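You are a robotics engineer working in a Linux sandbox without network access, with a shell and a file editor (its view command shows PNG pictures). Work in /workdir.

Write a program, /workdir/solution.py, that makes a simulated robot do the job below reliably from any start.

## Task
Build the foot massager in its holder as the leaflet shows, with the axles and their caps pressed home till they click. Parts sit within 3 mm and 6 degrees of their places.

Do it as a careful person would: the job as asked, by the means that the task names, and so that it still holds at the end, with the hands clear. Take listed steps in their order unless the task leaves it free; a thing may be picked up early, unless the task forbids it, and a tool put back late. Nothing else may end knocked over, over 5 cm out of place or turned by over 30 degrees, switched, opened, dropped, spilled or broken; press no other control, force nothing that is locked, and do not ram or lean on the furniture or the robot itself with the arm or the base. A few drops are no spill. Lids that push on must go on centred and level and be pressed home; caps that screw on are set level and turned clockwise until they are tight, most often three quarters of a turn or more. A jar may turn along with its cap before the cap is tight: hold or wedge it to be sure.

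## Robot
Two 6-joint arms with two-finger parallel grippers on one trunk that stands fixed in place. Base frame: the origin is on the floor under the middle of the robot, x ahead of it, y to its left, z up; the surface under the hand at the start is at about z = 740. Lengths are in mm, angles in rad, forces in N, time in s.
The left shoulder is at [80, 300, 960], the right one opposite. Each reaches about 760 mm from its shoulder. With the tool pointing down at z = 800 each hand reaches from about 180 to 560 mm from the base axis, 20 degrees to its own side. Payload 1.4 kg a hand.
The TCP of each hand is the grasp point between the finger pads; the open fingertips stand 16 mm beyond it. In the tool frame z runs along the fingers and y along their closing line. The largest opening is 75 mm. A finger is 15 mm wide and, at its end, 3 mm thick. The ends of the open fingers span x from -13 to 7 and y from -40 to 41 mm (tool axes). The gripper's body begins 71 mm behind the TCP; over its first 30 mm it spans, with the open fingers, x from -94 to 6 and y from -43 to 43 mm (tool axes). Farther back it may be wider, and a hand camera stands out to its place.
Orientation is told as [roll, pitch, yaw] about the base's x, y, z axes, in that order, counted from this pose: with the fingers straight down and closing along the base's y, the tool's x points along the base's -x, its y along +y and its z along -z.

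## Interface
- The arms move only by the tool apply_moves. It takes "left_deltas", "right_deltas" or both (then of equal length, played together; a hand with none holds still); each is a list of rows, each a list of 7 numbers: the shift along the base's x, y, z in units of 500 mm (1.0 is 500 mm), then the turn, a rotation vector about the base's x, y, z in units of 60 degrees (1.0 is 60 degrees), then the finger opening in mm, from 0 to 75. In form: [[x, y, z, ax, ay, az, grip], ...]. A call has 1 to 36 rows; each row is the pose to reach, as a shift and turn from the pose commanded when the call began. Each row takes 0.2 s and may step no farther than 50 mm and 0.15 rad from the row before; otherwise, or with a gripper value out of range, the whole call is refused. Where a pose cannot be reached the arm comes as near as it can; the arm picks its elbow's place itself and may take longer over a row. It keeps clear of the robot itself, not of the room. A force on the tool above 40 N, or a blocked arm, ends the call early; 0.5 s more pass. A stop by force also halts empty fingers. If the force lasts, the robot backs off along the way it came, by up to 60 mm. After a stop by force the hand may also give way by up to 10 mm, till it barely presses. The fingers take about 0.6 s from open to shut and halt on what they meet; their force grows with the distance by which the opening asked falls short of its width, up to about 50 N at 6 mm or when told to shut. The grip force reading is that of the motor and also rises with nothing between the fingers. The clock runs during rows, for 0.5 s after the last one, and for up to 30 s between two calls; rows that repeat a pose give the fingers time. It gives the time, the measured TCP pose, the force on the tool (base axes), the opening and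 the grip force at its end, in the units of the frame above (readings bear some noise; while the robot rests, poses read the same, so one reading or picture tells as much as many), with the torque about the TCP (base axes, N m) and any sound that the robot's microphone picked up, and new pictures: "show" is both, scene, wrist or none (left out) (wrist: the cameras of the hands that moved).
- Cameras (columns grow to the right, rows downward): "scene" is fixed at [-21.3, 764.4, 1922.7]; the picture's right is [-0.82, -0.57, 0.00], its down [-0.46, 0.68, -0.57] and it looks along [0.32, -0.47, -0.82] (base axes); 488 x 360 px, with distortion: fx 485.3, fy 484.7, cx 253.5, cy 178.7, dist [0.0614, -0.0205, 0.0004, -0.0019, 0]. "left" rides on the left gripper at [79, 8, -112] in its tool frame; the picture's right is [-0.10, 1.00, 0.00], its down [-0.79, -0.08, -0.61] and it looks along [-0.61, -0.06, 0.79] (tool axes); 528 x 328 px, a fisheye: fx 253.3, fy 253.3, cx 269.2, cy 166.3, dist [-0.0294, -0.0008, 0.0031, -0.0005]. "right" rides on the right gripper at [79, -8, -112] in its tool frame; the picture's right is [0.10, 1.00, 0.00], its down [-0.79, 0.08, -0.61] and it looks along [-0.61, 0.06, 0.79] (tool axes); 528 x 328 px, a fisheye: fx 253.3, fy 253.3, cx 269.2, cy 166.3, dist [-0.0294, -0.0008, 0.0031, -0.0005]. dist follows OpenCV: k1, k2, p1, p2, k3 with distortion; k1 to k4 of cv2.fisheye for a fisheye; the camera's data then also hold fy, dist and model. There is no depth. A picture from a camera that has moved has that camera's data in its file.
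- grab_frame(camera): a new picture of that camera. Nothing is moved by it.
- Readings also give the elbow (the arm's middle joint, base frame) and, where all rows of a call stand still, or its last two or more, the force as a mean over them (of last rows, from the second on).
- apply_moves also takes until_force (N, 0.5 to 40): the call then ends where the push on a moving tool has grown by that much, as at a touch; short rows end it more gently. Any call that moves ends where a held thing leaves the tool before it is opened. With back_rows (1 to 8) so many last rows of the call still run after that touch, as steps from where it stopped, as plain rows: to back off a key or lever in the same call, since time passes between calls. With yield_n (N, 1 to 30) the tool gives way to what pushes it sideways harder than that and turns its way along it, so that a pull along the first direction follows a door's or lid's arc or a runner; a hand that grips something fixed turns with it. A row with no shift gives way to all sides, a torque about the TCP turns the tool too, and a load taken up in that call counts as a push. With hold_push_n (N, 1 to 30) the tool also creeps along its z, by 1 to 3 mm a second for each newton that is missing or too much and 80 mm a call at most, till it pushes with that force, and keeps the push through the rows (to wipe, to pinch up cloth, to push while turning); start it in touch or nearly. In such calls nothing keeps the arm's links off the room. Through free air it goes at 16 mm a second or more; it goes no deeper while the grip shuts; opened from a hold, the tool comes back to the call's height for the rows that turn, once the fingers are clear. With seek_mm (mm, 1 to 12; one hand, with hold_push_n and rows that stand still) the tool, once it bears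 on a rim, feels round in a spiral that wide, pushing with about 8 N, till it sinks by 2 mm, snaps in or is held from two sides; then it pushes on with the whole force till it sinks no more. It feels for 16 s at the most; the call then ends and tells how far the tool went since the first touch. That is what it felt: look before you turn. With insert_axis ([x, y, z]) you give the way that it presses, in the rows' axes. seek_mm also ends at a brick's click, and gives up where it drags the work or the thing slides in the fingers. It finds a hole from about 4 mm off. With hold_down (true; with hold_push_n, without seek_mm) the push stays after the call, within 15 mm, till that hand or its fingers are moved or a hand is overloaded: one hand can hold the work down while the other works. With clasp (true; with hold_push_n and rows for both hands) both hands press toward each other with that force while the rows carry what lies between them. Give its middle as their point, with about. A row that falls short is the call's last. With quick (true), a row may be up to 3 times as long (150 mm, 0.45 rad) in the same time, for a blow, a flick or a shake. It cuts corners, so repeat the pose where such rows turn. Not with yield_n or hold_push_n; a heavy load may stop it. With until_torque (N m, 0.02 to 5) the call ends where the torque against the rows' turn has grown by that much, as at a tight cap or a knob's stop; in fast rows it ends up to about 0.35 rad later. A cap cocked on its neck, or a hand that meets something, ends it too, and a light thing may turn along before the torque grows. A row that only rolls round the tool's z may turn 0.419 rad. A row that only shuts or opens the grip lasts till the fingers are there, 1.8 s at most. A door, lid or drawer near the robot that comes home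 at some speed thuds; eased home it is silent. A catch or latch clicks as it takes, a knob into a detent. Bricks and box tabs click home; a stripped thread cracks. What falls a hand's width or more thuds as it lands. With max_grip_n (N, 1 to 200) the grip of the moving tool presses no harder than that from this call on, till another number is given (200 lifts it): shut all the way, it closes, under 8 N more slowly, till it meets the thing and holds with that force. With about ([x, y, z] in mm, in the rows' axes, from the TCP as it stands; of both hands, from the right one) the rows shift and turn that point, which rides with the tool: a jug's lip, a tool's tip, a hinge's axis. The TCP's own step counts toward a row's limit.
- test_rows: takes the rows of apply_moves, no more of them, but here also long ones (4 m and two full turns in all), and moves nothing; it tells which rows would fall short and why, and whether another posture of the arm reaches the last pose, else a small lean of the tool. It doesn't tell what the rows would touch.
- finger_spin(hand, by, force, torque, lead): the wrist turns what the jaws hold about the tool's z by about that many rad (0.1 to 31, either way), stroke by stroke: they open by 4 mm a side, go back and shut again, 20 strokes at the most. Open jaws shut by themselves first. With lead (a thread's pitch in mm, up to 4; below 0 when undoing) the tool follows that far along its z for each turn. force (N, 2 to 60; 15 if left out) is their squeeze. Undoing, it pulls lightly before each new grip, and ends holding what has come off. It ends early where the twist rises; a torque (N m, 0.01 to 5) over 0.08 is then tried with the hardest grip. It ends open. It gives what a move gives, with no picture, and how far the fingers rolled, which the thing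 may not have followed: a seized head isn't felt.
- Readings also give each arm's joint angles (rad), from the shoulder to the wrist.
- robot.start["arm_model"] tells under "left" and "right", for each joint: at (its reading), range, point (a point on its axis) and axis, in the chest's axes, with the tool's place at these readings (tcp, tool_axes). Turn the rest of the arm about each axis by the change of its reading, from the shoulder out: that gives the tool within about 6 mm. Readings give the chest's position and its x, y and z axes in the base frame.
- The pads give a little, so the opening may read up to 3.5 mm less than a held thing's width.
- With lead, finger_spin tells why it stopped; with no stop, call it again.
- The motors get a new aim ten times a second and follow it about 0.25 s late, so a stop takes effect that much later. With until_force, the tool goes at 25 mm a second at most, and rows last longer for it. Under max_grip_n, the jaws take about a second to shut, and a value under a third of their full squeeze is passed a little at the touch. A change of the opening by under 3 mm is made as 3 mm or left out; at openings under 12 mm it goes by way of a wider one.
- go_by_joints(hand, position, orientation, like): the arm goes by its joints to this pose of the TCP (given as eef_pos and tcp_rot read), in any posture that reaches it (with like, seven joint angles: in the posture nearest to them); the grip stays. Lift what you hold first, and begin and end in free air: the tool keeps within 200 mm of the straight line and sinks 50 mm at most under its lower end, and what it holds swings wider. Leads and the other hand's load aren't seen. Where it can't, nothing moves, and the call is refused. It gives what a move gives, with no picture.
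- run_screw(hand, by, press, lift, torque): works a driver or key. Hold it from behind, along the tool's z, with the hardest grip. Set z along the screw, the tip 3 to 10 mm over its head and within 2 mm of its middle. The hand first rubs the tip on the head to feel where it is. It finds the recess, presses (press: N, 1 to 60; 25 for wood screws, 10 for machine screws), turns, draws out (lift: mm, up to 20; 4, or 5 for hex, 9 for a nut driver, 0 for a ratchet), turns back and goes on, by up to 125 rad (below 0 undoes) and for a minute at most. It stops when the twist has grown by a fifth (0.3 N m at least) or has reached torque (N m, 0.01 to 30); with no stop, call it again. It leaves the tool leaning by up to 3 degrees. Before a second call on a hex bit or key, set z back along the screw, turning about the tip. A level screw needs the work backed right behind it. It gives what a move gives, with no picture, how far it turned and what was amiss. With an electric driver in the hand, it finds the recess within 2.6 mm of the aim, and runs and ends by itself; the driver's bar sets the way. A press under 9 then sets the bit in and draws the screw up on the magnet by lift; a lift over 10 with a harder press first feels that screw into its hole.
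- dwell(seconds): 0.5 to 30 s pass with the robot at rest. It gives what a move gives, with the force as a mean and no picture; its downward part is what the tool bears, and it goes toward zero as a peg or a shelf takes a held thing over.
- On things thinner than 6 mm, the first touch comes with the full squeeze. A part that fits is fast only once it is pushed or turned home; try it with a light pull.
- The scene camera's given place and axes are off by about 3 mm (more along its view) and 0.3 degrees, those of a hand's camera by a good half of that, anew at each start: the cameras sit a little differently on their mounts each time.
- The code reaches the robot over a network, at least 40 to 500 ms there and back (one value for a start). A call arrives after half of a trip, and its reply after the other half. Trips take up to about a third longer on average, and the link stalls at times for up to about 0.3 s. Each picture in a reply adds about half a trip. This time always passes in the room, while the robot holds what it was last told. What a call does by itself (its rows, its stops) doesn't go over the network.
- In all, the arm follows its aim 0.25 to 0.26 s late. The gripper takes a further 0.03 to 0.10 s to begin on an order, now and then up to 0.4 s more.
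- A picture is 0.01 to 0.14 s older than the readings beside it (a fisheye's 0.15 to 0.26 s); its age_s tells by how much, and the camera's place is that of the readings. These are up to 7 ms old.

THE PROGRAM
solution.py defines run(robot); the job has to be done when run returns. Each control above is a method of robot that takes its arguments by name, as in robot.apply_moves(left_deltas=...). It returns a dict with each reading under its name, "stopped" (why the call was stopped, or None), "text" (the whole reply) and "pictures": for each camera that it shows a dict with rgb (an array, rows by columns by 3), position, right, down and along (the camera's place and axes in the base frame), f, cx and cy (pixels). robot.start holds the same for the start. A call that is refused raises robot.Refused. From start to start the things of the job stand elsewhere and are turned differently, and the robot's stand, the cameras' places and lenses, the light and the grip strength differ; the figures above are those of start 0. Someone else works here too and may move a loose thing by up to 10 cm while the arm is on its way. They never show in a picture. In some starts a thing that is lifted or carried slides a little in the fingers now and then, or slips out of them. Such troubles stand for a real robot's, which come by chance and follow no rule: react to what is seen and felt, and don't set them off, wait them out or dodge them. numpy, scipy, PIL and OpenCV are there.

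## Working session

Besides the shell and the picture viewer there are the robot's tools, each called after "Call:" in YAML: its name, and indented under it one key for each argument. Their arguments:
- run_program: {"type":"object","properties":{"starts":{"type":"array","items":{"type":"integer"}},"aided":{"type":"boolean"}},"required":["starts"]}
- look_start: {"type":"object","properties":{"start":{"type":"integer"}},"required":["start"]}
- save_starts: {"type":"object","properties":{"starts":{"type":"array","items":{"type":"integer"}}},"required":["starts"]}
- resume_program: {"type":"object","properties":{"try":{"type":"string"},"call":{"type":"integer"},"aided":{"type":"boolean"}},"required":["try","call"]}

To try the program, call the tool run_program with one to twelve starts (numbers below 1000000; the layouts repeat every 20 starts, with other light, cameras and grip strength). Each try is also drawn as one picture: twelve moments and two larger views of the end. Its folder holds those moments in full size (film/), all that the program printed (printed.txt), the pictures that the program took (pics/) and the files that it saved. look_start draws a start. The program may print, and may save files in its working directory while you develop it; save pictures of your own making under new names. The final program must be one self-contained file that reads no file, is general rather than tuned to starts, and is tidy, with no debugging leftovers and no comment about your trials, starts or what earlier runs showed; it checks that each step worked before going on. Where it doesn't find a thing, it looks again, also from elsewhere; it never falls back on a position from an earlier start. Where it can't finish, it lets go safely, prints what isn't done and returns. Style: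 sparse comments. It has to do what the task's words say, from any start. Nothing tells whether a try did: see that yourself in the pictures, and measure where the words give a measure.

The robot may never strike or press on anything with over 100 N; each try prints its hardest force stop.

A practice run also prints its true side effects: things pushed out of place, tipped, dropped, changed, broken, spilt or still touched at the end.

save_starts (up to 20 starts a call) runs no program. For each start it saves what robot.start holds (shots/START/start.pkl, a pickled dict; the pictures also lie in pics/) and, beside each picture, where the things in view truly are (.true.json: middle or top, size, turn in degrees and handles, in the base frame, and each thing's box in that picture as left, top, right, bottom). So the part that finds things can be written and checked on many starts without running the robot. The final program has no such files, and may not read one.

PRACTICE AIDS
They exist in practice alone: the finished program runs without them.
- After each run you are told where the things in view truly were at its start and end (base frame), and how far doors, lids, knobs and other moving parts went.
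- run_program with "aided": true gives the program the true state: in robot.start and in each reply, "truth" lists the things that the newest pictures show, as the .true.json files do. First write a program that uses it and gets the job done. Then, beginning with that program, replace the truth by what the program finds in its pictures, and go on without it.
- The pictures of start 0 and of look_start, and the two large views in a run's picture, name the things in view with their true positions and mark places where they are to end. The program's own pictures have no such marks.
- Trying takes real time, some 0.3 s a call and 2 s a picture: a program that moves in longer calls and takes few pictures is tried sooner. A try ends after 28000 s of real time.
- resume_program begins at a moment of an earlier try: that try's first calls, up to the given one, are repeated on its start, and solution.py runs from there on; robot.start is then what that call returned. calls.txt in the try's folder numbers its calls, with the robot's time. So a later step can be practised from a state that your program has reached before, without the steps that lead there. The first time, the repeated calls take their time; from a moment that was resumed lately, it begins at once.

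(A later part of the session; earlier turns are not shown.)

View /workdir/runs/037_start48/film.png

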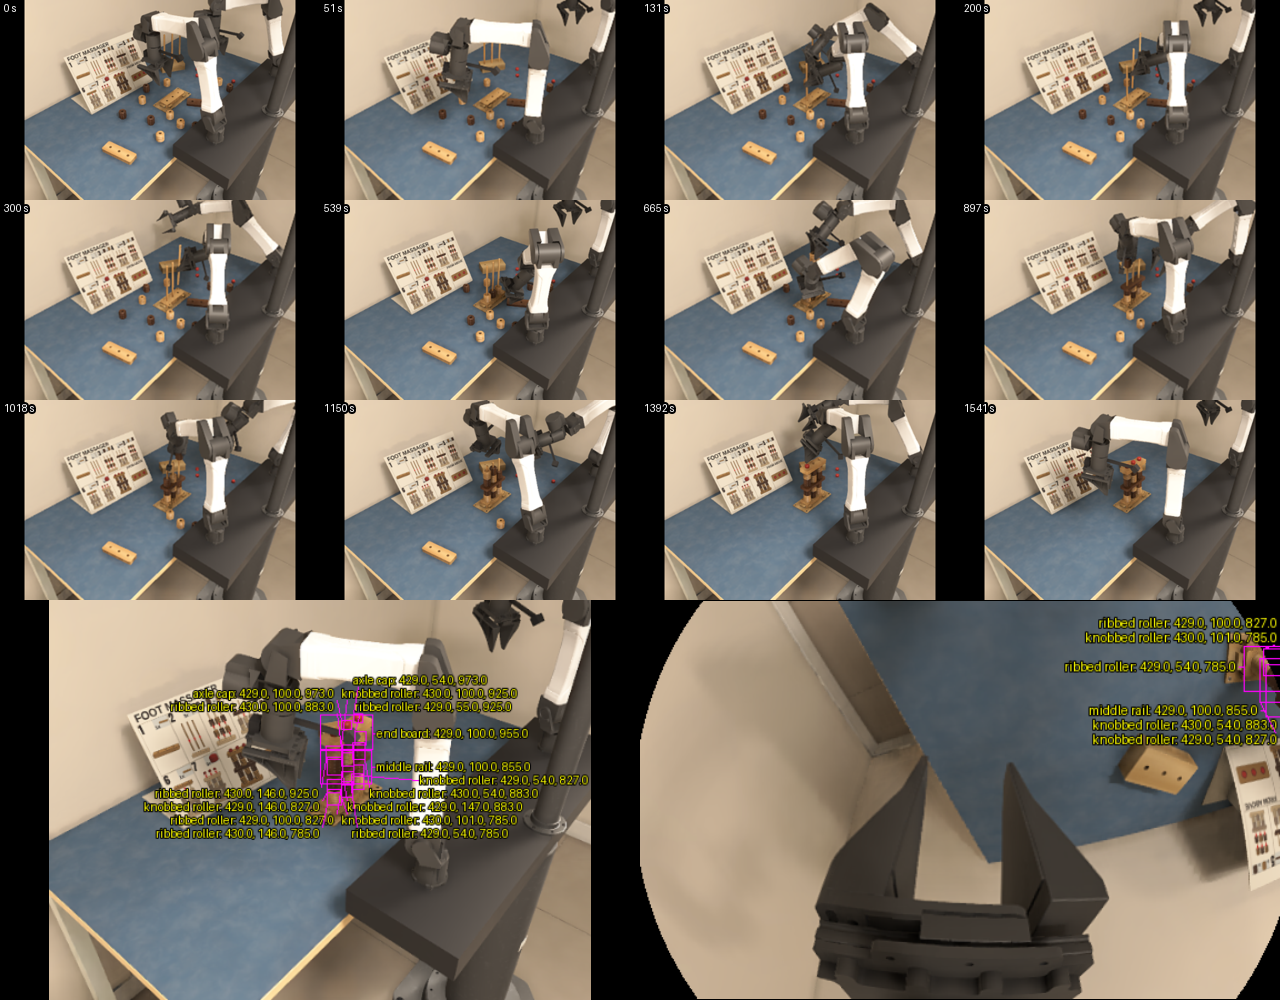

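Call:
run_program:
  starts: [57,58,59,61]

```text
start 57: the program ran to its end; ended at 1407 s after 815 calls; force stops 0; side effects: none; picture: runs/038_start57/film.png
truly, at the start (base frame, mm): ribbed roller middle [590.0, 69.0, 761.0], turned 74.0 degrees; knobbed roller middle [571.0, -4.0, 761.0], turned -88.0 degrees; ribbed roller middle [511.0, 487.0, 761.0], turned -21.0 degrees; knobbed roller middle [667.0, -305.0, 761.0], turned -178.0 degrees; ribbed roller middle [448.0, 252.0, 761.0], turned -107.0 degrees; knobbed roller middle [627.0, 249.0, 761.0], turned 22.0 degrees; middle rail middle [314.0, 97.0, 747.0], turned 86.0 degrees; knobbed roller middle [380.0, -249.0, 761.0], turned 157.0 degrees; ribbed roller middle [442.0, 376.0, 761.0], turned -171.0 degrees; knobbed roller middle [363.0, -318.0, 761.0], turned 155.0 degrees; ribbed roller middle [447.0, -291.0, 761.0], turned -64.0 degrees; knobbed roller middle [608.0, 146.0, 761.0], turned 157.0 degrees; ribbed roller middle [538.0, 269.0, 761.0], turned -59.0 degrees; end board middle [325.0, 296.0, 749.0], turned 97.0 degrees; wooden axle middle [584.0, -169.0, 860.0], turned -95.0 degrees; wooden axle middle [579.0, -217.0, 860.0], turned -95.0 degrees
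truly, at the end (base frame, mm): ribbed roller middle [480.0, 4.0, 925.0], turned 82.0 degrees; knobbed roller middle [480.0, 50.0, 925.0], turned -121.0 degrees; ribbed roller middle [480.0, 95.0, 785.0], turned -104.0 degrees; knobbed roller middle [480.0, 3.0, 827.0], turned -121.0 degrees; ribbed roller middle [480.0, 49.0, 883.0], turned -108.0 degrees; knobbed roller middle [480.0, 49.0, 785.0], turned -19.0 degrees; middle rail middle [480.0, 49.0, 855.0], turned 89.0 degrees; knobbed roller middle [480.0, 95.0, 883.0], turned 161.0 degrees; ribbed roller middle [480.0, 49.0, 827.0], turned 179.0 degrees; knobbed roller middle [480.0, 4.0, 883.0], turned 148.0 degrees; ribbed roller middle [480.0, 95.0, 925.0], turned -48.0 degrees; knobbed roller middle [480.0, 95.0, 827.0], turned 153.0 degrees; ribbed roller middle [480.0, 3.0, 785.0], turned -149.0 degrees; end board middle [479.0, 50.0, 955.0], turned 90.0 degrees; axle cap middle [480.0, 3.0, 973.0], turned -89.0 degrees; axle cap middle [480.0, 95.0, 973.0], turned 178.0 degrees
Trying again: the left arm does not get to its place.
The massager is built.

start 58: the program ran to its end; ended at 1341 s after 716 calls; force stops 0; side effects: none; picture: runs/038_start58/film.png
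truly, at the start (base frame, mm): ribbed roller middle [321.0, -175.0, 761.0], turned 68.0 degrees; knobbed roller middle [576.0, -245.0, 761.0], turned -178.0 degrees; ribbed roller middle [567.0, -88.0, 761.0], turned -51.0 degrees; knobbed roller middle [371.0, -469.0, 761.0], turned -178.0 degrees; ribbed roller middle [393.0, 189.0, 761.0], turned -72.0 degrees; knobbed roller middle [537.0, 131.0, 761.0], turned -76.0 degrees; middle rail middle [250.0, -148.0, 747.0], turned 85.0 degrees; knobbed roller middle [276.0, -457.0, 761.0], turned 160.0 degrees; ribbed roller middle [345.0, -103.0, 761.0], turned 37.0 degrees; knobbed roller middle [524.0, -163.0, 761.0], turned -169.0 degrees; ribbed roller middle [393.0, -301.0, 761.0], turned 117.0 degrees; knobbed roller middle [243.0, 255.0, 761.0], turned 174.0 degrees; ribbed roller middle [436.0, 274.0, 761.0], turned 150.0 degrees; end board middle [269.0, 99.0, 749.0], turned -142.0 degrees; wooden axle middle [520.0, -310.0, 860.0], turned -87.0 degrees; wooden axle middle [522.0, -358.0, 860.0], turned -87.0 degrees
truly, at the end (base frame, mm): ribbed roller middle [430.0, -100.0, 883.0], turned 93.0 degrees; knobbed roller middle [430.0, -147.0, 827.0], turned -160.0 degrees; ribbed roller middle [430.0, -54.0, 925.0], turned -64.0 degrees; knobbed roller middle [430.0, -54.0, 827.0], turned -148.0 degrees; ribbed roller middle [430.0, -54.0, 785.0], turned -69.0 degrees; knobbed roller middle [429.0, -100.0, 785.0], turned -96.0 degrees; middle rail middle [430.0, -100.0, 855.0], turned 90.0 degrees; knobbed roller middle [430.0, -54.0, 883.0], turned -44.0 degrees; ribbed roller middle [429.0, -147.0, 925.0], turned -12.0 degrees; knobbed roller middle [429.0, -100.0, 925.0], turned -157.0 degrees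; ribbed roller middle [429.0, -100.0, 827.0], turned 104.0 degrees; knobbed roller middle [430.0, -147.0, 883.0], turned 136.0 degrees; ribbed roller middle [430.0, -146.0, 785.0], turned 134.0 degrees; end board middle [429.0, -100.0, 955.0], turned 90.0 degrees; axle cap middle [430.0, -147.0, 973.0], turned -84.0 degrees; axle cap middle [430.0, -101.0, 973.0], turned -54.0 degrees
The massager is built.

start 59: the program ran to its end; ended at 1040 s after 549 calls; force stops 0; side effects: none; picture: runs/038_start59/film.png
truly, at the start (base frame, mm): ribbed roller middle [244.0, -112.0, 761.0], turned 70.0 degrees; knobbed roller middle [496.0, -292.0, 761.0], turned 179.0 degrees; ribbed roller middle [579.0, 158.0, 761.0], turned -9.0 degrees; knobbed roller middle [295.0, -178.0, 761.0], turned 174.0 degrees; ribbed roller middle [484.0, 129.0, 761.0], turned -81.0 degrees; knobbed roller middle [413.0, 222.0, 761.0], turned 63.0 degrees; middle rail middle [513.0, 44.0, 747.0], turned -11.0 degrees; knobbed roller middle [628.0, -578.0, 761.0], turned 128.0 degrees; ribbed roller middle [359.0, -157.0, 761.0], turned -34.0 degrees; knobbed roller middle [364.0, -452.0, 761.0], turned -92.0 degrees; ribbed roller middle [619.0, -206.0, 761.0], turned -17.0 degrees; knobbed roller middle [585.0, 235.0, 761.0], turned -54.0 degrees; ribbed roller middle [643.0, -144.0, 761.0], turned -80.0 degrees; end board middle [345.0, 83.0, 749.0], turned -102.0 degrees; wooden axle middle [639.0, -377.0, 860.0], turned -98.0 degrees; wooden axle middle [632.0, -424.0, 860.0], turned -98.0 degrees
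truly, at the end (base frame, mm): ribbed roller middle [479.0, -150.0, 883.0], turned 30.0 degrees; knobbed roller middle [480.0, -196.0, 883.0], turned 162.0 degrees; ribbed roller middle [479.0, -103.0, 925.0], turned -8.0 degrees; knobbed roller middle [479.0, -196.0, 827.0], turned 147.0 degrees; ribbed roller middle [480.0, -104.0, 785.0], turned -58.0 degrees; knobbed roller middle [479.0, -104.0, 827.0], turned 91.0 degrees; middle rail middle [480.0, -149.0, 855.0], turned 91.0 degrees; knobbed roller middle [632.0, -633.0, 758.0], turned -164.0 degrees; ribbed roller middle [479.0, -149.0, 827.0], turned 47.0 degrees; knobbed roller middle [480.0, -150.0, 785.0], turned 54.0 degrees; ribbed roller middle [480.0, -196.0, 785.0], turned -23.0 degrees; knobbed roller middle [479.0, -104.0, 883.0], turned -83.0 degrees; ribbed roller middle [681.0, -85.0, 761.0], turned -77.0 degrees; end board middle [345.0, 83.0, 749.0], turned -102.0 degrees; wooden axle middle [479.0, -104.0, 862.0], turned -81.0 degrees; wooden axle middle [479.0, -150.0, 862.0], turned 55.0 degrees
Trying again: the ribbed roller is not where it was.
Trying again: the right arm was stopped (stopped in row 9 (right hand): the held thing left the tool; the commanded pose is now the measured one).
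Trying again: no knobbed roller is within reach.
Trying again: no knobbed roller is within reach.
Trying again: no knobbed roller is within reach.
Trying again: no knobbed roller is within reach.
Trying again: no knobbed roller is within reach.
Trying again: no knobbed roller is within reach.
Trying again: no knobbed roller is within reach.
Trying again: no knobbed roller is within reach.
Trying again: no knobbed roller is within reach.
Trying again: no knobbed roller is within reach.
Trying again: no knobbed roller is within reach.
Trying again: no knobbed roller is within reach.
Giving up: the knobbed roller at 140 mm over hole 2 could not be fitted.
Not fitted: the ribbed roller at 140 mm over hole 1; the knobbed roller at 140 mm over hole 2; the end board at 182 mm over hole 2; the cap at 201 mm over hole 1; the cap at 201 mm over hole 2; the cap at 201 mm over hole 3.

start 61: the program ran to its end; ended at 1195 s after 728 calls; force stops 0; side effects: none; picture: runs/038_start61/film.png
truly, at the start (base frame, mm): ribbed roller middle [584.0, 97.0, 761.0], turned 13.0 degrees; knobbed roller middle [259.0, 201.0, 761.0], turned 36.0 degrees; ribbed roller middle [580.0, 187.0, 761.0], turned 168.0 degrees; knobbed roller middle [245.0, -144.0, 761.0], turned 73.0 degrees; ribbed roller middle [469.0, 243.0, 761.0], turned 173.0 degrees; knobbed roller middle [388.0, 305.0, 761.0], turned -28.0 degrees; middle rail middle [279.0, 64.0, 747.0], turned -134.0 degrees; knobbed roller middle [430.0, -114.0, 761.0], turned 96.0 degrees; ribbed roller middle [604.0, 252.0, 761.0], turned 9.0 degrees; knobbed roller middle [550.0, -56.0, 761.0], turned -81.0 degrees; ribbed roller middle [310.0, -175.0, 761.0], turned 87.0 degrees; knobbed roller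 middle [550.0, 435.0, 761.0], turned -11.0 degrees; ribbed roller middle [381.0, 375.0, 761.0], turned -72.0 degrees; end board middle [261.0, 432.0, 749.0], turned -67.0 degrees; wooden axle middle [533.0, -152.0, 860.0], turned -58.0 degrees; wooden axle middle [559.0, -192.0, 860.0], turned -58.0 degrees
truly, at the end (base frame, mm): ribbed roller middle [431.0, 146.0, 925.0], turned 40.0 degrees; knobbed roller middle [430.0, 54.0, 827.0], turned 14.0 degrees; ribbed roller middle [430.0, 101.0, 883.0], turned 150.0 degrees; knobbed roller middle [430.0, 54.0, 883.0], turned 146.0 degrees; ribbed roller middle [430.0, 54.0, 925.0], turned -164.0 degrees; knobbed roller middle [430.0, 147.0, 883.0], turned -158.0 degrees; middle rail middle [430.0, 100.0, 855.0], turned -91.0 degrees; knobbed roller middle [430.0, 101.0, 785.0], turned 83.0 degrees; ribbed roller middle [430.0, 101.0, 827.0], turned 3.0 degrees; knobbed roller middle [429.0, 101.0, 925.0], turned -75.0 degrees; ribbed roller middle [431.0, 147.0, 785.0], turned 77.0 degrees; knobbed roller middle [431.0, 146.0, 827.0], turned -70.0 degrees; ribbed roller middle [430.0, 54.0, 785.0], turned -75.0 degrees; end board middle [430.0, 100.0, 955.0], turned 89.0 degrees; axle cap middle [430.0, 100.0, 973.0], turned 3.0 degrees; axle cap middle [430.0, 146.0, 973.0], turned 30.0 degrees
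The massager is built.
```

```bash
cd /workdir && wc -l runs/038_start59/calls.txt && tail -75 runs/038_start59/calls.txt | cut -c1-200; ls runs/038_start59/pics | tail -30
```

```text
549 runs/038_start59/calls.txt
475 887.9 s apply_moves
476 891.6 s apply_moves
477 892.1 s grab_frame
478 892.5 s grab_frame
479 895.4 s apply_moves
480 896.6 s apply_moves
481 896.9 s grab_frame
482 897.3 s grab_frame
483 899.9 s apply_moves
484 901.8 s apply_moves
485 903.6 s apply_moves
486 905.4 s apply_moves
487 907.2 s apply_moves
488 907.5 s grab_frame
489 908.0 s grab_frame
490 911.0 s apply_moves
491 912.9 s apply_moves
492 914.3 s apply_moves
493 916.7 s apply_moves
494 921.1 s apply_moves
495 924.0 s apply_moves
496 925.2 s apply_moves
497 925.5 s grab_frame
498 926.2 s grab_frame
499 931.3 s apply_moves
500 931.6 s grab_frame
501 933.9 s apply_moves
502 934.2 s grab_frame
503 937.9 s apply_moves
504 939.8 s apply_moves
505 940.1 s grab_frame
506 943.2 s apply_moves
507 946.9 s apply_moves
508 951.0 s apply_moves
509 956.9 s apply_moves
510 958.1 s apply_moves
511 958.4 s grab_frame
512 958.8 s grab_frame
513 961.6 s apply_moves
514 963.0 s apply_moves
515 963.3 s grab_frame
516 963.7 s grab_frame
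517 966.4 s apply_moves
518 968.2 s apply_moves
519 970.0 s apply_moves
520 971.8 s apply_moves
521 973.6 s apply_moves
522 975.4 s apply_moves
523 975.7 s grab_frame
524 976.2 s grab_frame
525 978.8 s apply_moves
526 980.6 s apply_moves
527 982.4 s apply_moves
528 982.7 s grab_frame
529 983.1 s grab_frame
530 986.4 s apply_moves
531 988.1 s apply_moves
532 989.5 s apply_moves
533 992.3 s apply_moves
534 992.6 s grab_frame
535 997.1 s apply_moves
536 997.4 s grab_frame
537 1002.0 s apply_moves
538 1002.3 s grab_frame
539 1004.9 s grab_frame
540 1007.7 s grab_frame
541 1010.4 s grab_frame
542 1013.1 s grab_frame
543 1015.8 s grab_frame
544 1018.4 s grab_frame
545 1021.0 s grab_frame
546 1023.8 s grab_frame
547 1026.3 s grab_frame
548 1034.0 s apply_moves
549 1039.7 s apply_moves
572_right.json
572_right.png
576_left.json
576_left.png
577_right.json
577_right.png
582_scene.json
582_scene.png
584_scene.json
584_scene.png
586_scene.json
586_scene.png
587_scene.json
587_scene.png
588_scene.json
588_scene.png
589_scene.json
589_scene.png
590_scene.json
590_scene.png
591_scene.json
591_scene.png
592_scene.json
592_scene.png
593_scene.json
593_scene.png
594_scene.json
594_scene.png
595_scene.json
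595_scene.png
```

View /workdir/runs/038_start59/film.png

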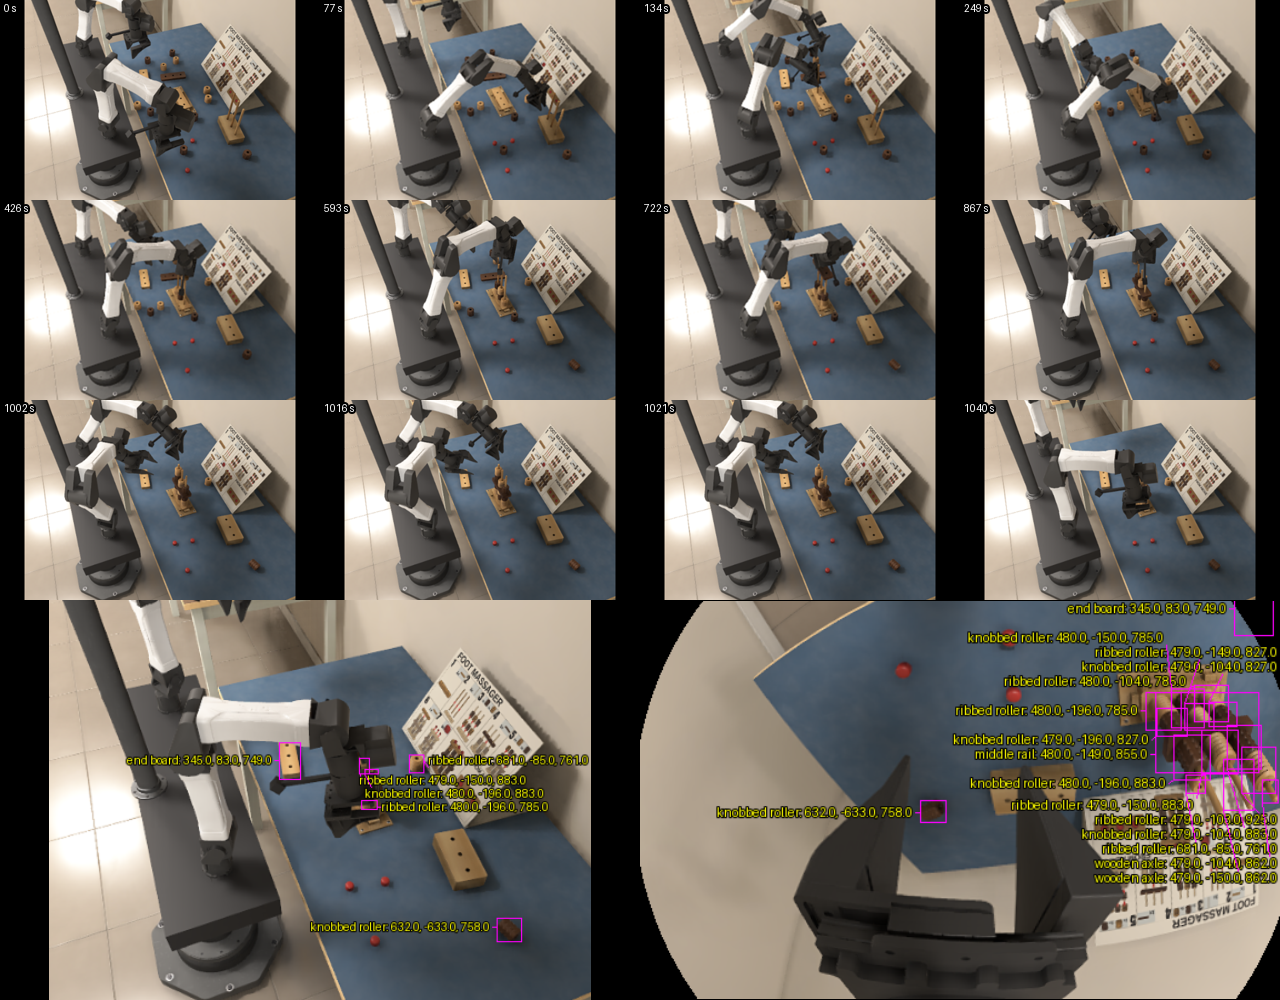

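```bash
cd /workdir && cat src/80_plan.py
```

```text
# The leaflet's steps: what goes on the three axles, and how high above the base board.
STEPS = [((AXLE,) * 3, -AXLE_DEPTH), ((RIBBED, KNOBBED, RIBBED), 0), ((KNOBBED, RIBBED, KNOBBED), 42), ((RAIL,), 84),
         ((KNOBBED, RIBBED, KNOBBED), 98), ((RIBBED, KNOBBED, RIBBED), 140), ((END,), 182), ((CAP,) * 3, 201)]
OPENING = {"axle": 34, "roller": 58, "board": 70, "cap": 42}
PUSH = {AXLE: 42, CAP: 30}
THREAD = 18.0
TOWER = (75, 25, 8, 0, 242)
DETOUR, AWKWARD = 2.5, 3.0


class Seat:
    """The place of one part in the massager."""

    def __init__(self, kind, slot, height):
        self.kind, self.slot, self.height, self.part, self.done = kind, slot, height, None, False
        self.local = pose([slot * PITCH, 0, BASE_TOP + height])
        self.entry = AXLE_DEPTH if kind is AXLE else AXLE_LENGTH - AXLE_DEPTH - height
        self.hover, self.misses = 60.0 if kind is AXLE else 30.0, 0

    def __str__(self):
        return f"the {self.kind.name} at {self.height:.0f} mm over hole {self.slot + 2}"


def pinch(along, bottom, tilt):
    """A hold with the very fingertips, which stay above this height in the part's frame."""
    height = bottom + 5 * (abs(np.cos(np.radians(tilt))) + abs(np.sin(np.radians(tilt))))
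    return pose([along, 0, height], tool(0, tilt)) @ pose([-2, 0, -11])


@functools.lru_cache(None)
def grips(kind, toppled=False):
    """Ways to hold a part, as tool poses in its frame, and what speaks against each."""
    tilts = [-30, -20, -10, 0, *range(10, 56, 5)]
    if kind is AXLE:
        found = [(pose([0, 0, height], tool(0, tilt)) @ pose([3, 0, -3]), 3 * (height > 110))
                 for tilt, height in grid((60, 66, 72), (78, 90, 105, 150, 190))]
    elif kind.family == "roller":
        found = [(pose([0, 0, 27], tool(0, tilt)) @ pose([3, 0, -4]), tilt < 10) for tilt in tilts]
        found += [(pinch(0, 25, tilt), 1.5) for tilt in (-20, 0, 20, 30, 40, 45, 50, 55, 60)]
    else:
        found = [(pinch(along, 2, tilt), (tilt < 0) + 0.3 * (along < -50))
                 for tilt, along in grid(tilts, (0,) if kind is CAP else (-60, -23, 0, 23))]
    if toppled:
        heights = {"axle": (105, 150), "roller": (25,), "cap": (9,)}[kind.family]
        for height, side, slant in grid(heights, (1, -1), (-24, -12, 0, 12, 24)):
            beyond = min(0.55 * kind.block[1] + 2, kind.block[1] - abs(slant) / 8)
            hold = pose([0, 0, height], tool(0, side * (90 + slant))) @ pose([1, 0, beyond - 16])
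            found.append((hold, 6 - beyond / 2))
        found += [(end_for_end(CAP) @ pinch(0, 2, tilt), 2) for tilt in (-30, 45, 50) if kind is CAP]
    return tuple(map(np.array, zip(*found)))


# Far from the robot a board can only be fitted with the fingers nearly level, a hold that the table does not allow.
LEVEL_HOLDS = np.array([pinch(-40, 1, tilt) for tilt in (70, 77, 84)])


def turns(kind):
    """The turns about its own axis that leave a part as it is."""
    return standing(0, 0, np.radians(np.arange(0, 360, 180 if kind.family == "board" else 12)), 0)


def approach(kind, frames):
    """Where the hand waits before it takes a part and after it has let go."""
    if kind is AXLE:
        return frames @ pose([0, 0, -47])
    return shifted(frames, {"roller": 55, "board": 45, "cap": 36}[kind.family] * UP)


def cheapest(cost, frames):
    best = np.arange(len(cost)), cost.argmin(1)
    return cost[best], frames[best]


class Planner:
    """Rates the ways to take a part and to set it down; an infinite cost marks what cannot be done."""

    def __init__(self, rig):
        self.rig, self.whim = rig, 0.0

    def toppled(self, kind):
        return kind.family != "board" and any(part.fallen and part.kind is kind for part in self.rig.map.things)

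    def grips(self, kind):
        return grips(kind, self.toppled(kind))

    def strain(self, arm, frames, opening, least, **options):
        """The cost of having the hand at each of these poses."""
        flat = frames.reshape(-1, 4, 4)
        cost = np.full(len(flat), np.inf)
        near = np.flatnonzero(arm.leeway(arm.backward(flat)) > -0.1) if len(flat) else []
        if len(near):
            q = arm.posture(flat[near])
            leeway = arm.leeway(q)
            good = (leeway > 0.05) & (norm(gap(arm.truly(q), flat[near]) * SELF_SPAN) < 1)
            if good.any():
                room = self.rig.clearance(arm, q[good], opening, alone=True, **options) - least
                tight = 3 * np.exp(-np.maximum(room, -6) / 4) + 6 * np.exp(-leeway[good] / 0.11)
                cost[near[good]] = np.where(room > -6, tight, np.inf)
        return (cost + self.whim * self.rig.draw.random(len(cost))).reshape(frames.shape[:-2])

    @staticmethod
    def weakness(arm, kind, frames, cost):
        """The cost with what it adds that the hand cannot press hard at a pose."""
        good = np.isfinite(cost)
        if kind in PUSH and good.any():
            lack = np.maximum(PUSH[kind] - arm.might(arm.posture(frames[good])), 0)
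            cost[good] += lack * (0.25 if kind is AXLE else 0.6)
        return cost

    def around(self, arm, kind, frame, holds, skip=(), built=False):
        """The cost and the tool pose of each way to take or leave a part at this frame, now or once all is built."""
        frames = frame @ turns(kind)[None] @ holds[:, None]
        tips = (frames @ pose(grid((-8, 6), (-17, 17), (16,)))[:, None, None])[..., 2, 3].min(0)
        cost = np.where((tips > TABLE - 2) & (np.abs(frames[..., 2, 1]) < 0.15), 0, np.inf)
        extra = [(self.rig.holder.frame, TOWER)] * built
        for way in (frames, approach(kind, frames), shifted(frames, (30 if kind is CAP else 50) * UP)):
            good = np.isfinite(cost)
            here = self.strain(arm, way[good], OPENING[kind.family], 3, skip=skip, extra=extra)
            cost[good] = np.maximum(cost[good], here)
        return cost, frames

    def at_table(self, arm, kind, frame, holds, **options):
        return cheapest(*self.around(arm, kind, frame, holds, **options))

    def at_seat(self, arm, seat, holds):
        """For each hold, the least cost of fitting a part, and the tool pose with the part at its seat."""
        kind = seat.kind
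        frames = self.rig.holder.frame @ seat.local @ turns(kind)[None] @ holds[:, None]
        cost = np.zeros(frames.shape[:2])
        for rise, least in ((seat.entry + seat.hover, 6), (seat.entry, 4), (max(seat.entry - THREAD - 6, 0), 2)):
            good = np.isfinite(cost)
            here = self.strain(arm, shifted(frames[good], rise * UP), 2 * kind.block[1] + 12, least)
            cost[good] = np.maximum(cost[good], here)
        return cheapest(self.weakness(arm, kind, frames, cost), frames)

    def passing(self, arm, seat, holds):
        """For each hold, the cost of fitting a part after handing it to the other arm."""
        by_its_end = (np.abs(holds[:, 0, 3]) > 55) & (-np.sign(holds[:, 0, 3]) * holds[:, 0, 2] > 0.2)
        if seat.kind.family != "board":
            return np.full(len(holds), np.inf)
        return np.where(by_its_end, self.at_seat(self.rig.other(arm), seat, LEVEL_HOLDS)[0].min() + DETOUR, np.inf)

    def onward(self, seat):
        """For each arm and each of the grips, the cost of fitting a part without setting it down."""
        holds, against = self.grips(seat.kind)
        return {arm: np.minimum(self.at_seat(arm, seat, holds)[0], self.passing(arm, seat, holds)) + against
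                for arm in self.rig.arms}

    def spots(self, kind):
        """Free places on the table, the roomiest first."""
        things = [thing for thing in self.rig.map.things if thing.parent not in self.rig.arms]
        places = grid(np.arange(245, 561, 15), np.arange(-435, 436, 15), (TABLE + 10,))
        room = np.min([block_distance(carry(inverse(thing.frame), places), thing.kind.block) for thing in things], 0)
        balls, found = kind_balls(kind), []
        rests = {"board": ANY_WAY[::6], "axle": []}.get(kind.family, ANY_WAY[:1])
        if kind is AXLE or self.toppled(kind):
            rests = [*rests, *shifted(lying(kind, 360, 60), 6 * (kind is CAP) * UP)]
        while room.max() > kind.block[1] + 16 and len(found) < min(20 * len(rests), 60):
            place = places[room.argmax()]
            room[norm(places - place) < 65] = 0
            for frame in standing(*place[:2]) @ rests:
                if all((block_distance(carry(inverse(thing.frame) @ frame, balls[:, :3]), thing.kind.block)
                        - balls[:, 3]).min() > 14 for thing in things):
                    found.append(frame)
        return found

    def relays(self, seat):
        """Places to leave a part for a second grip: the cost of each grip there, and of fitting it from there."""
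        kind, onward = seat.kind, self.onward(seat)
        for spot in self.spots(kind) if kind is not AXLE or self.toppled(kind) else ():
            there = {arm: self.at_table(arm, kind, spot, self.grips(kind)[0], built=True)[0] for arm in onward}
            yield spot, there, min((there[arm] + onward[arm]).min() for arm in onward) + DETOUR

    def fetch(self, parts, seat, now=True):
        """The best arm, part and tool pose to take it, to be fitted now or else only set aside."""
        kind, arms = seat.kind, self.rig.arms
        holds, against = self.grips(kind)
        starts = [(arm, part, *self.at_table(arm, kind, part.frame, holds, skip=[part]))
                  for arm in arms for part in parts]

        def ways(onward):
            return [((cost + onward[arm]).min() + part.tries, arm, part, frames[(cost + onward[arm]).argmin()])
                    for arm, part, cost, frames in starts]

        options = ways(self.onward(seat)) if now else []
        if parts and min([option[0] for option in options], default=np.inf) > AWKWARD:
            for _, there, rest in self.relays(seat):
                options += ways({arm: there[arm] + against + rest for arm in arms})
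        return self.choose(options, f"no {kind.name} is within reach")

    def deliver(self, arm, seat, now=True):
        """What to do with the load: fit it, pass it to the other hand or leave it on the table; and the tool pose."""
        hold = inverse(arm.load.local)[None]
        cost, frames = self.at_seat(arm, seat, hold)
        options = [(cost[0], "fit", frames[0]), (self.passing(arm, seat, hold)[0], "pass", None)] * now
        if min([option[0] for option in options], default=np.inf) > AWKWARD:
            for spot, _, rest in self.relays(seat):
                cost, frames = self.at_table(arm, seat.kind, spot, hold)
                options.append((cost[0] + rest, "leave", frames[0]))
        return self.choose(options, f"the {seat.kind.name} can be neither fitted nor set down as it is held")

    def unload(self, arm):
        """The tool pose that sets the load down on any free place."""
        kind, hold = arm.load.kind, inverse(arm.load.local)[None]
        spots = [shifted(spot, 10 * (kind is AXLE) * UP) for spot in self.spots(kind)]
        options = [option for spot in spots for option in zip(*self.at_table(arm, kind, spot, hold))]
        return self.choose(options, f"there is no place for the {kind.name}")[0]

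    def meeting(self, giver, seat):
        """The tool poses of the giver and the taker at which a board changes hands."""
        taker, kind, old = self.rig.other(giver), seat.kind, inverse(giver.load.local)
        new = turns(kind)[int(old[0, 3] < 0)] @ LEVEL_HOLDS[self.at_seat(taker, seat, LEVEL_HOLDS)[0].argmin()]
        places = self.rig.draw.uniform([250, -250, 880, 0, -0.6], [450, 250, 1080, 2 * np.pi, 0.6], (6000, 5))
        frames = pose(places[:, :3], turn(2, places[:, 3]) @ turn(1, places[:, 4]))
        frames = frames[((frames @ new)[:, 1, 3] - (frames @ old)[:, 1, 3]) * giver.sign > 80]
        cost = sum(self.strain(arm, way, 70, 25, load=arm.load_balls()) for arm, hold in ((giver, old), (taker, new))
                   for way in (frames @ hold, approach(kind, frames @ hold)))
        return self.choose(zip(cost, frames @ old, frames @ new), f"the hands cannot meet to pass the {kind.name}")

    def take_over(self, part):
        """The tool pose and the free arm that are best for gripping a part that is already in the massager."""
        options = []
        for arm in (arm for arm in self.rig.arms if not arm.load):
            cost, frames = self.around(arm, part.kind, part.frame, grips(part.kind)[0], skip=[part])
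            options += zip(*cheapest(self.weakness(arm, part.kind, frames, cost / 2), frames), itertools.repeat(arm))
        return self.choose(options, f"the {part.kind.name} cannot be gripped again")

    def effort(self, part, gone=(), built=False):
        """The least cost of taking a part, were some things gone or the massager built."""
        holds, against = self.grips(part.kind)
        return np.min([self.at_table(arm, part.kind, part.frame, holds, skip=[part, *gone], built=built)[0] + against
                       for arm in self.rig.arms])

    def orient(self, part):
        """Of a lying roller or axle either end may become the top."""
        if part.kind is not CAP and lean(part.frame) > 45:
            ways = [part.local, part.local @ end_for_end(part.kind)]
            efforts = [self.effort(Thing(part.kind, way), [part]) + self.whim * self.rig.draw.random() for way in ways]
            part.local = ways[np.argmin(efforts)]

    def stranded(self, part):
        """Whether a part had better be moved before the massager stands in the way."""
        later = self.effort(part, self.rig.map.of("axle"), built=True)
        return later > AWKWARD and later > self.effort(part) + 1

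    def obstacle(self, part, others):
        """Another loose part that is in the way of this one, if any."""
        now = self.effort(part)
        near = [other for other in others if other is not part and norm(other.place - part.place) < 220]
        return next((other for other in near if now > AWKWARD + 1 and self.effort(part, [other]) < now - 2), None)

    @staticmethod
    def choose(options, complaint):
        cost, *choice = min(options, key=lambda option: option[0], default=[np.inf])
        if np.isinf(cost):
            raise Trouble(complaint)
        return choice
```

```bash
cd /workdir && cp -r src src_037 && cat src/20_shapes.py src/60_arm.py
```

```text
# Each kind has its origin in the middle of its underside. A block is (half length, half width, corner, bottom, top).
PITCH, STAND_PITCH = 46.0, 48.0
BASE_TOP, AXLE_LENGTH, AXLE_DEPTH = 23.7, 224.0, 14.0
LEAFLET_SLOPE = pose([0, 0, 0], turn(1, -np.radians(61)))


class Kind:
    def __init__(self, name, family, hulls, block, holes=(), colour="wood"):
        self.name, self.family, self.hulls, self.block, self.colour = name, family, hulls, block, colour
        self.holes = [lathe([(radius, z)]) + [x, 0, 0] for x, z, radius in holes]
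        self.height, self.grooves = block[4], 4.5 * (family == "roller")


def end_for_end(kind):
    return pose(kind.height * UP, turn(1, np.pi))


def lying(kind, span, step):
    """Poses of a round part on its side with its middle over the origin, at headings step degrees apart."""
    yaws = np.radians(np.arange(0, span, step))
    return standing(0, 0, yaws, 0) @ pose([-kind.height / 2, 0, kind.block[1]], turn(1, np.pi / 2))


def three_holes(z, radius):
    return [(k * PITCH, z, radius) for k in (-1, 0, 1)]


RIBBED = Kind("ribbed roller", "roller", [lathe([(15.5, 0.6), (18.9, 3.8), (18.9, 38.0), (15.5, 41.6)])],
              (19, 19, 19, 0, 42), [(0, 40.5, 5.5)])
KNOBBED = Kind("knobbed roller", "roller", [lathe([(15.3, 0.4), (18.0, 5.0), (18.0, 37.0), (15.3, 41.6)])],
               (19, 19, 19, 0, 42), [(0, 40.7, 5.5)])
END = Kind("end board", "board", [slab(150.3, 50.2, 0, 17.8, 8)], (75, 25, 8, 0, 18), three_holes(17.7, 5.3))
RAIL = Kind("middle rail", "board", [slab(150.3, 50.2, 0, 13.8, 8)], (75, 25, 8, 0, 14), three_holes(13.8, 5.2))
CAP = Kind("cap", "cap", [lathe([(10.5, 0), (10.9, 0.6), (10.9, 10), (10.3, 12.3), (8.8, 14), (5, 15.8)])],
           (11, 11, 11, 0, 16), colour="red")
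AXLE = Kind("axle", "axle", [lathe([(3.3, 0), (5, 2), (5, AXLE_LENGTH - 2), (3.3, AXLE_LENGTH)])],
            (5, 5, 5, 0, AXLE_LENGTH))
HOLDER = Kind("holder", "holder", [slab(209.1, 94.8, 0, 5.6, 0.5), slab(150, 50, 6, BASE_TOP, 8)],
              (105, 48, 1, 0, 24), three_holes(BASE_TOP, 5.1))
STAND = Kind("axle stand", "stand", [slab(149.5, 79.8, 0, 39.7, 2)], (75, 40, 1, 0, 40))
LEAFLET = Kind("leaflet", "leaflet", [grid((1, 298.5), (-211, 211), (0,))], (300, 213, 1, -60, 2), colour="white")
STOCK, SURPLUS = {"holder": 1, "stand": 1, "board": 2, "roller": 12, "cap": 3, "axle": 3}, 3
ANY_WAY = standing(0, 0, np.radians(np.arange(0, 180, 5)), 0)
UPRIGHT = [(HOLDER, standing(0, 0, np.radians([86, 90, 94]), 0)), (STAND, ANY_WAY), (END, ANY_WAY),
           (RIBBED, ANY_WAY[:1]), (CAP, ANY_WAY[:1])]
TOPPLED = [(RIBBED, lying(RIBBED, 180, 10)), (AXLE, lying(AXLE, 180, 1.5)),
           (CAP, [end_for_end(CAP), *lying(CAP, 360, 15)])]
FITTINGS = (HOLDER, STAND)
SHADES = {"roller": (KNOBBED, RIBBED), "board": (RAIL, END)}

# The robot's shelf, trunk and shoulders, with the margin that it keeps.
FIXTURES = [(pose([40, 0, 800]), (129, 449, 1, 0, 63)), (pose([0, 0, 800]), (50, 50, 50, 0, 900)),
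            (pose([60, 300, 800]), (67, 67, 67, 0, 220)), (pose([60, -300, 800]), (67, 67, 67, 0, 220))]


def shelved(eye, rays):
    """Whether the rays from eye meet the robot's shelf."""
    ends = [(corner - eye) / (rays + 1e-9) for corner in ([-84, -444, 800], [166, 444, 860])]
    return np.minimum(*ends).max(-1).clip(0) < np.maximum(*ends).min(-1)


def hand_hulls(opening):
    """Fingers and gripper body in the tool frame."""
    hulls = [grid((-94, 8), (-46, 46), (-101, -66))]
    for side in (-1, 1):
        tip, waist, root = (grid((x, 7), (side * opening / 2, side * (opening / 2 + thick)), depths)
                            for x, thick, depths in ((-9, 3, (16,)), (-25, 8, (-12,)), (-92, 30, (-56, -68))))
        hulls += [np.vstack([tip, waist]), np.vstack([waist, root])]
    return hulls


@functools.lru_cache(None)
def hand_balls(opening, sign):
    """Spheres (x, y, z, radius) that cover the hand in the tool frame."""
    balls = []
    for z, far, radius in ((13.5, -9, 2.5), (9, -11, 2.5), (4, -14, 3), (-2, -18, 3.5), (-9, -23, 4.5), (-18, -33, 6),
                           (-29, -48, 8), (-42, -66, 11), (-56, -90, 14)):
        for x in np.linspace(far + radius, 7 - radius, int((7 - far) / radius / 1.5)):
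            balls += [(x, side * (opening / 2 + radius), z, radius) for side in (-1, 1)]
    balls += [(x, y, -80, 15) for x in np.linspace(-81, -7, 6) for y in np.linspace(-32, 32, 5)]
    balls += [(-72, y, -105, 22) for y in (-20, 0, 20)] + [(-44, 0, z, 33) for z in (-105, -130, -155, -180)]
    balls += [(x, -8 * sign, -123, 8) for x in range(-5, 80, 12)] + [(87, -8 * sign, -122, 18)]
    return np.array(balls)


def kind_balls(kind):
    width, top = kind.block[1], kind.height
    if kind.family == "board":
        points, radius = grid(np.linspace(-66, 66, 12), np.linspace(-16, 16, 4), (top / 2,)), 9
    else:
        radius = min(width, top / 2)
        points = grid((0,), (0,), np.linspace(radius, top - radius, int(top / radius / 1.5)))
        if kind is CAP:
            points = lathe([(4, 7)], 6)
    return np.c_[points, np.full(len(points), radius)]


def block_distance(points, block):
    half, width, corner, bottom, top = block
    flat = np.abs(points[..., :2]) - [half - corner, width - corner]
    side = norm(np.maximum(flat, 0)) + np.minimum(flat.max(-1), 0) - corner
    over = np.abs(points[..., 2] - (top + bottom) / 2) - (top - bottom) / 2
    return np.hypot(np.maximum(side, 0), np.maximum(over, 0)) + np.minimum(np.maximum(side, over), 0)


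FRICTION = np.array([0.0065, 0.013, 0.0095, 0.016, 0.015, 0.019])
WOBBLE = np.array([0.9, 0.9, 0.9, 0.003, 0.003, 0.003])
STICTION = np.array([1.1, 1.3, 1.5, 1.3, 1.9, 1.1])
SELF_SPAN = np.array([1, 1, 1, 150, 150, 150])
SHOULDER, UPPER_BALLS = np.eye(6)[1], 5


def camera_frame(picture):
    axes = np.array([picture["right"], picture["down"], picture["along"]], float).T
    return pose(picture["position"], Rotation.from_matrix(axes).as_matrix())


class Arm(Linkage):
    """One arm: its readings, where its hand truly is, and rows that lead each joint by its friction."""

    def __init__(self, side, start):
        super().__init__(-1 if side == "left" else 1)
        self.side, self.index, self.load, self.grip = side, None, None, 75.0
        self.play, self.wobble, self.aim, self.adrift = np.zeros(6), np.zeros(6), None, False
        self.stiction = np.tile(STICTION, (2, 1))
        self.read(start)
        self.camera = inverse(self.reading) @ camera_frame(start["pictures"][side])

    def read(self, reply):
        side = self.side
        rot = Rotation.from_euler("xyz", reply[side + "_tcp_rot"]).as_matrix()
        self.width, self.force = reply[side + "_gripper_width"], np.array(reply[side + "_force"], float)
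        self.reckon(pose(reply[side + "_eef_pos"], rot @ DOWN), np.delete(reply[side + "_joint angles"], 2))

    def reckon(self, reading, q):
        weight = np.array([6, 6, 6, 2000, 2000, 2000])
        slope = np.vstack([self.jacobian(q) * weight[:, None], 3000 * np.eye(6)])
        self.q = q + np.linalg.lstsq(slope, np.r_[gap(reading, self.forward(q)) * weight, np.zeros(6)], None)[0]
        self.reading, self.aim = reading, self.q.copy() if self.aim is None else self.aim
        self.play = np.clip((self.aim - self.q) / self.drag(self.q), -1, 1)
        self.nudge(np.zeros(len(self.faults) + 6))

    def drag(self, q):
        """How far each moving joint trails its aim."""
        return FRICTION + 0.12 * np.abs(self.weight(q)) / JOINT_STIFFNESS

    def nudge(self, step):
        self.faults, self.wobble = self.faults + step[:-6], self.wobble + step[-6:]
        self.frame = bump(self.truly(self.q, self.play), self.wobble)
        self.angles = self.q + self.faults[21:] * self.play
        self.rates = None

    def slope(self, size):
        if self.rates is None:
            tries = self.truly(self.q, self.play, self.faults + np.diag(FAULT_SPREAD) * 0.01)
            self.rates = np.c_[gap(tries, self.truly(self.q, self.play)).T / (FAULT_SPREAD * 0.01), np.eye(6)]
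        rows = np.zeros((6, size))
        rows[:, self.index] = self.rates
        return rows

    def hulls(self, from_hand):
        """What of the arm may hide things in a picture."""
        hulls = [carry(self.frame, hull) for hull in hand_hulls(self.width)]
        if not from_hand:
            cube, (_, points, axes) = grid(*[(-32, 32)] * 3), self.chain(self.q)
            joints = [*points[1:5], points[4] - 60 * self.sign * axes[4], carry(self.frame, [-44, 0, -100])]
            hulls += [np.vstack([a + cube, b + cube]) for a, b in zip(joints, joints[1:])]
            hulls.append(carry(self.frame, grid((0, 102), (-20, 20), (-137, -107))))
        return hulls

    def balls(self, q, opening, load=None):
        """Centres and radii of spheres that cover the arm, the motor jutting from its wrist, the hand and its load."""
        hand = hand_balls(opening, self.sign)
        if load is not None:
            hand = np.vstack([hand, load])
        frame, (_, joints, axes) = self.truly(q), self.chain(q)
        links = [joints[..., k, :] + share * (joints[..., k + 1, :] - joints[..., k, :])
                 for k, count in ((1, UPPER_BALLS), (2, 6), (3, 2)) for share in np.arange(count) / count]
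        wrist = frame[..., :3, 3] - frame[..., :3, :3] @ HAND
        motor = [wrist - out * self.sign * axes[..., 4, :] for out in (0, 42, 68)]
        centres = np.concatenate([np.stack(links + motor, -2), carry(frame, hand[:, :3])], -2)
        return centres, np.r_[np.full(len(links), 52), 50, 42, 42, hand[:, 3]]

    def might(self, q):
        """For each posture, the hardest push whose aim is free and near enough not to count as a blocked arm."""
        forces = np.arange(12, 43, 2)
        aims = self.pushing(q, forces[:, None, None]).reshape(-1, 6)
        strain = gap(self.forward(aims), np.tile(self.forward(q), (len(forces), 1, 1)))
        centres, radii = self.balls(aims, 30)
        some = ((radii > 10) | (np.arange(len(radii)) % 6 == 0)) & (np.arange(len(radii)) >= UPPER_BALLS)
        room = np.min([(block_distance(carry(inverse(frame), centres[:, some]), block) - radii[some]).min(1)
                       for frame, block in FIXTURES], 0)
        good = (norm(strain[:, :3]) < 205) & (norm(strain[:, 3:]) < 0.68) & (room > 9) & (self.leeway(aims) > 0.03)
        return 10 + 2 * np.cumprod(good.reshape(len(forces), -1), 0).sum(0)

    def holds(self, kind):
        return -6 < self.width - 2 * kind.block[1] < 3

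    def load_balls(self):
        return gripped(self.load.kind, self.load.local) if self.load else None

    def line(self, goal):
        """Postures along the straight way to the true pose goal."""
        step = gap(goal, self.frame)
        shares = np.linspace(0, 1, int(norm(step * SELF_SPAN) / 5) + 2)[1:, None]
        return self.posture(bump(self.frame, shares * step - self.wobble))

    def aims(self, postures):
        """What to ask of the joints to pass through the postures; a joint that turns back first crosses its play."""
        aims, last, play = [self.aim], self.angles, self.play
        busy = np.abs(postures - last).max(0) > 0.15 * FRICTION
        for q, lead in zip(postures, self.drag(postures) - self.faults[21:]):
            play = np.where(busy & (np.abs(q - last) > 1e-4), np.sign(q - last), play * busy)
            aims += [last + lead * play, q + lead * play]
            last = q
        return np.array(aims)

    def spaced(self, aims, pace):
        """One aim for each row, at most pace mm apart."""
        frames = self.forward(aims)
        steps = gap(frames[1:], frames[:-1])
        way = np.r_[0, np.cumsum(np.maximum(norm(steps[:, :3]) / pace, norm(steps[:, 3:]) / 0.12) + 1e-9)]
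        marks = np.linspace(0, way[-1], int(way[-1]) + 2)[1:]
        return np.stack([np.interp(marks, way, joint) for joint in aims.T], 1)

    def rows(self, aims):
        steps = gap(self.forward(aims), self.forward(self.aim)) / np.repeat([500, np.pi / 3], 3)
        return np.c_[steps, np.full(len(steps), self.grip)].tolist()

    def pulse(self, step):
        """Aims that jolt the joints over their friction by this small step and leave them without strain."""
        way = np.sign(step)
        jolt = way * self.stiction[(way > 0) * 1, range(6)] * self.drag(self.q) + step * [1, 1.6, 1.6, 1.6, 2.2, 2]
        jolt /= max(1, *norm((self.jacobian(self.q) @ jolt).reshape(2, 3)) / [40, 0.11])
        slow = np.where(np.arange(6) == 0, jolt, step)
        return self.q + np.array([0 * step, jolt, slow, slow, step])

    def learn(self, step, went):
        short = (np.abs(step) - went * np.sign(step) + 0.002 * (went * np.sign(step) < 0.001)) * (step != 0)
        which = (step > 0) * 1, range(6)
        self.stiction[which] += np.clip(0.7 * short / self.drag(self.q), -0.25, 0.25)
        self.stiction = np.clip(self.stiction, 0.6 * STICTION, 1.5 * STICTION)


def gripped(kind, local):
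    balls = kind_balls(kind)
    return np.c_[carry(local, balls[:, :3]), balls[:, 3]]
```

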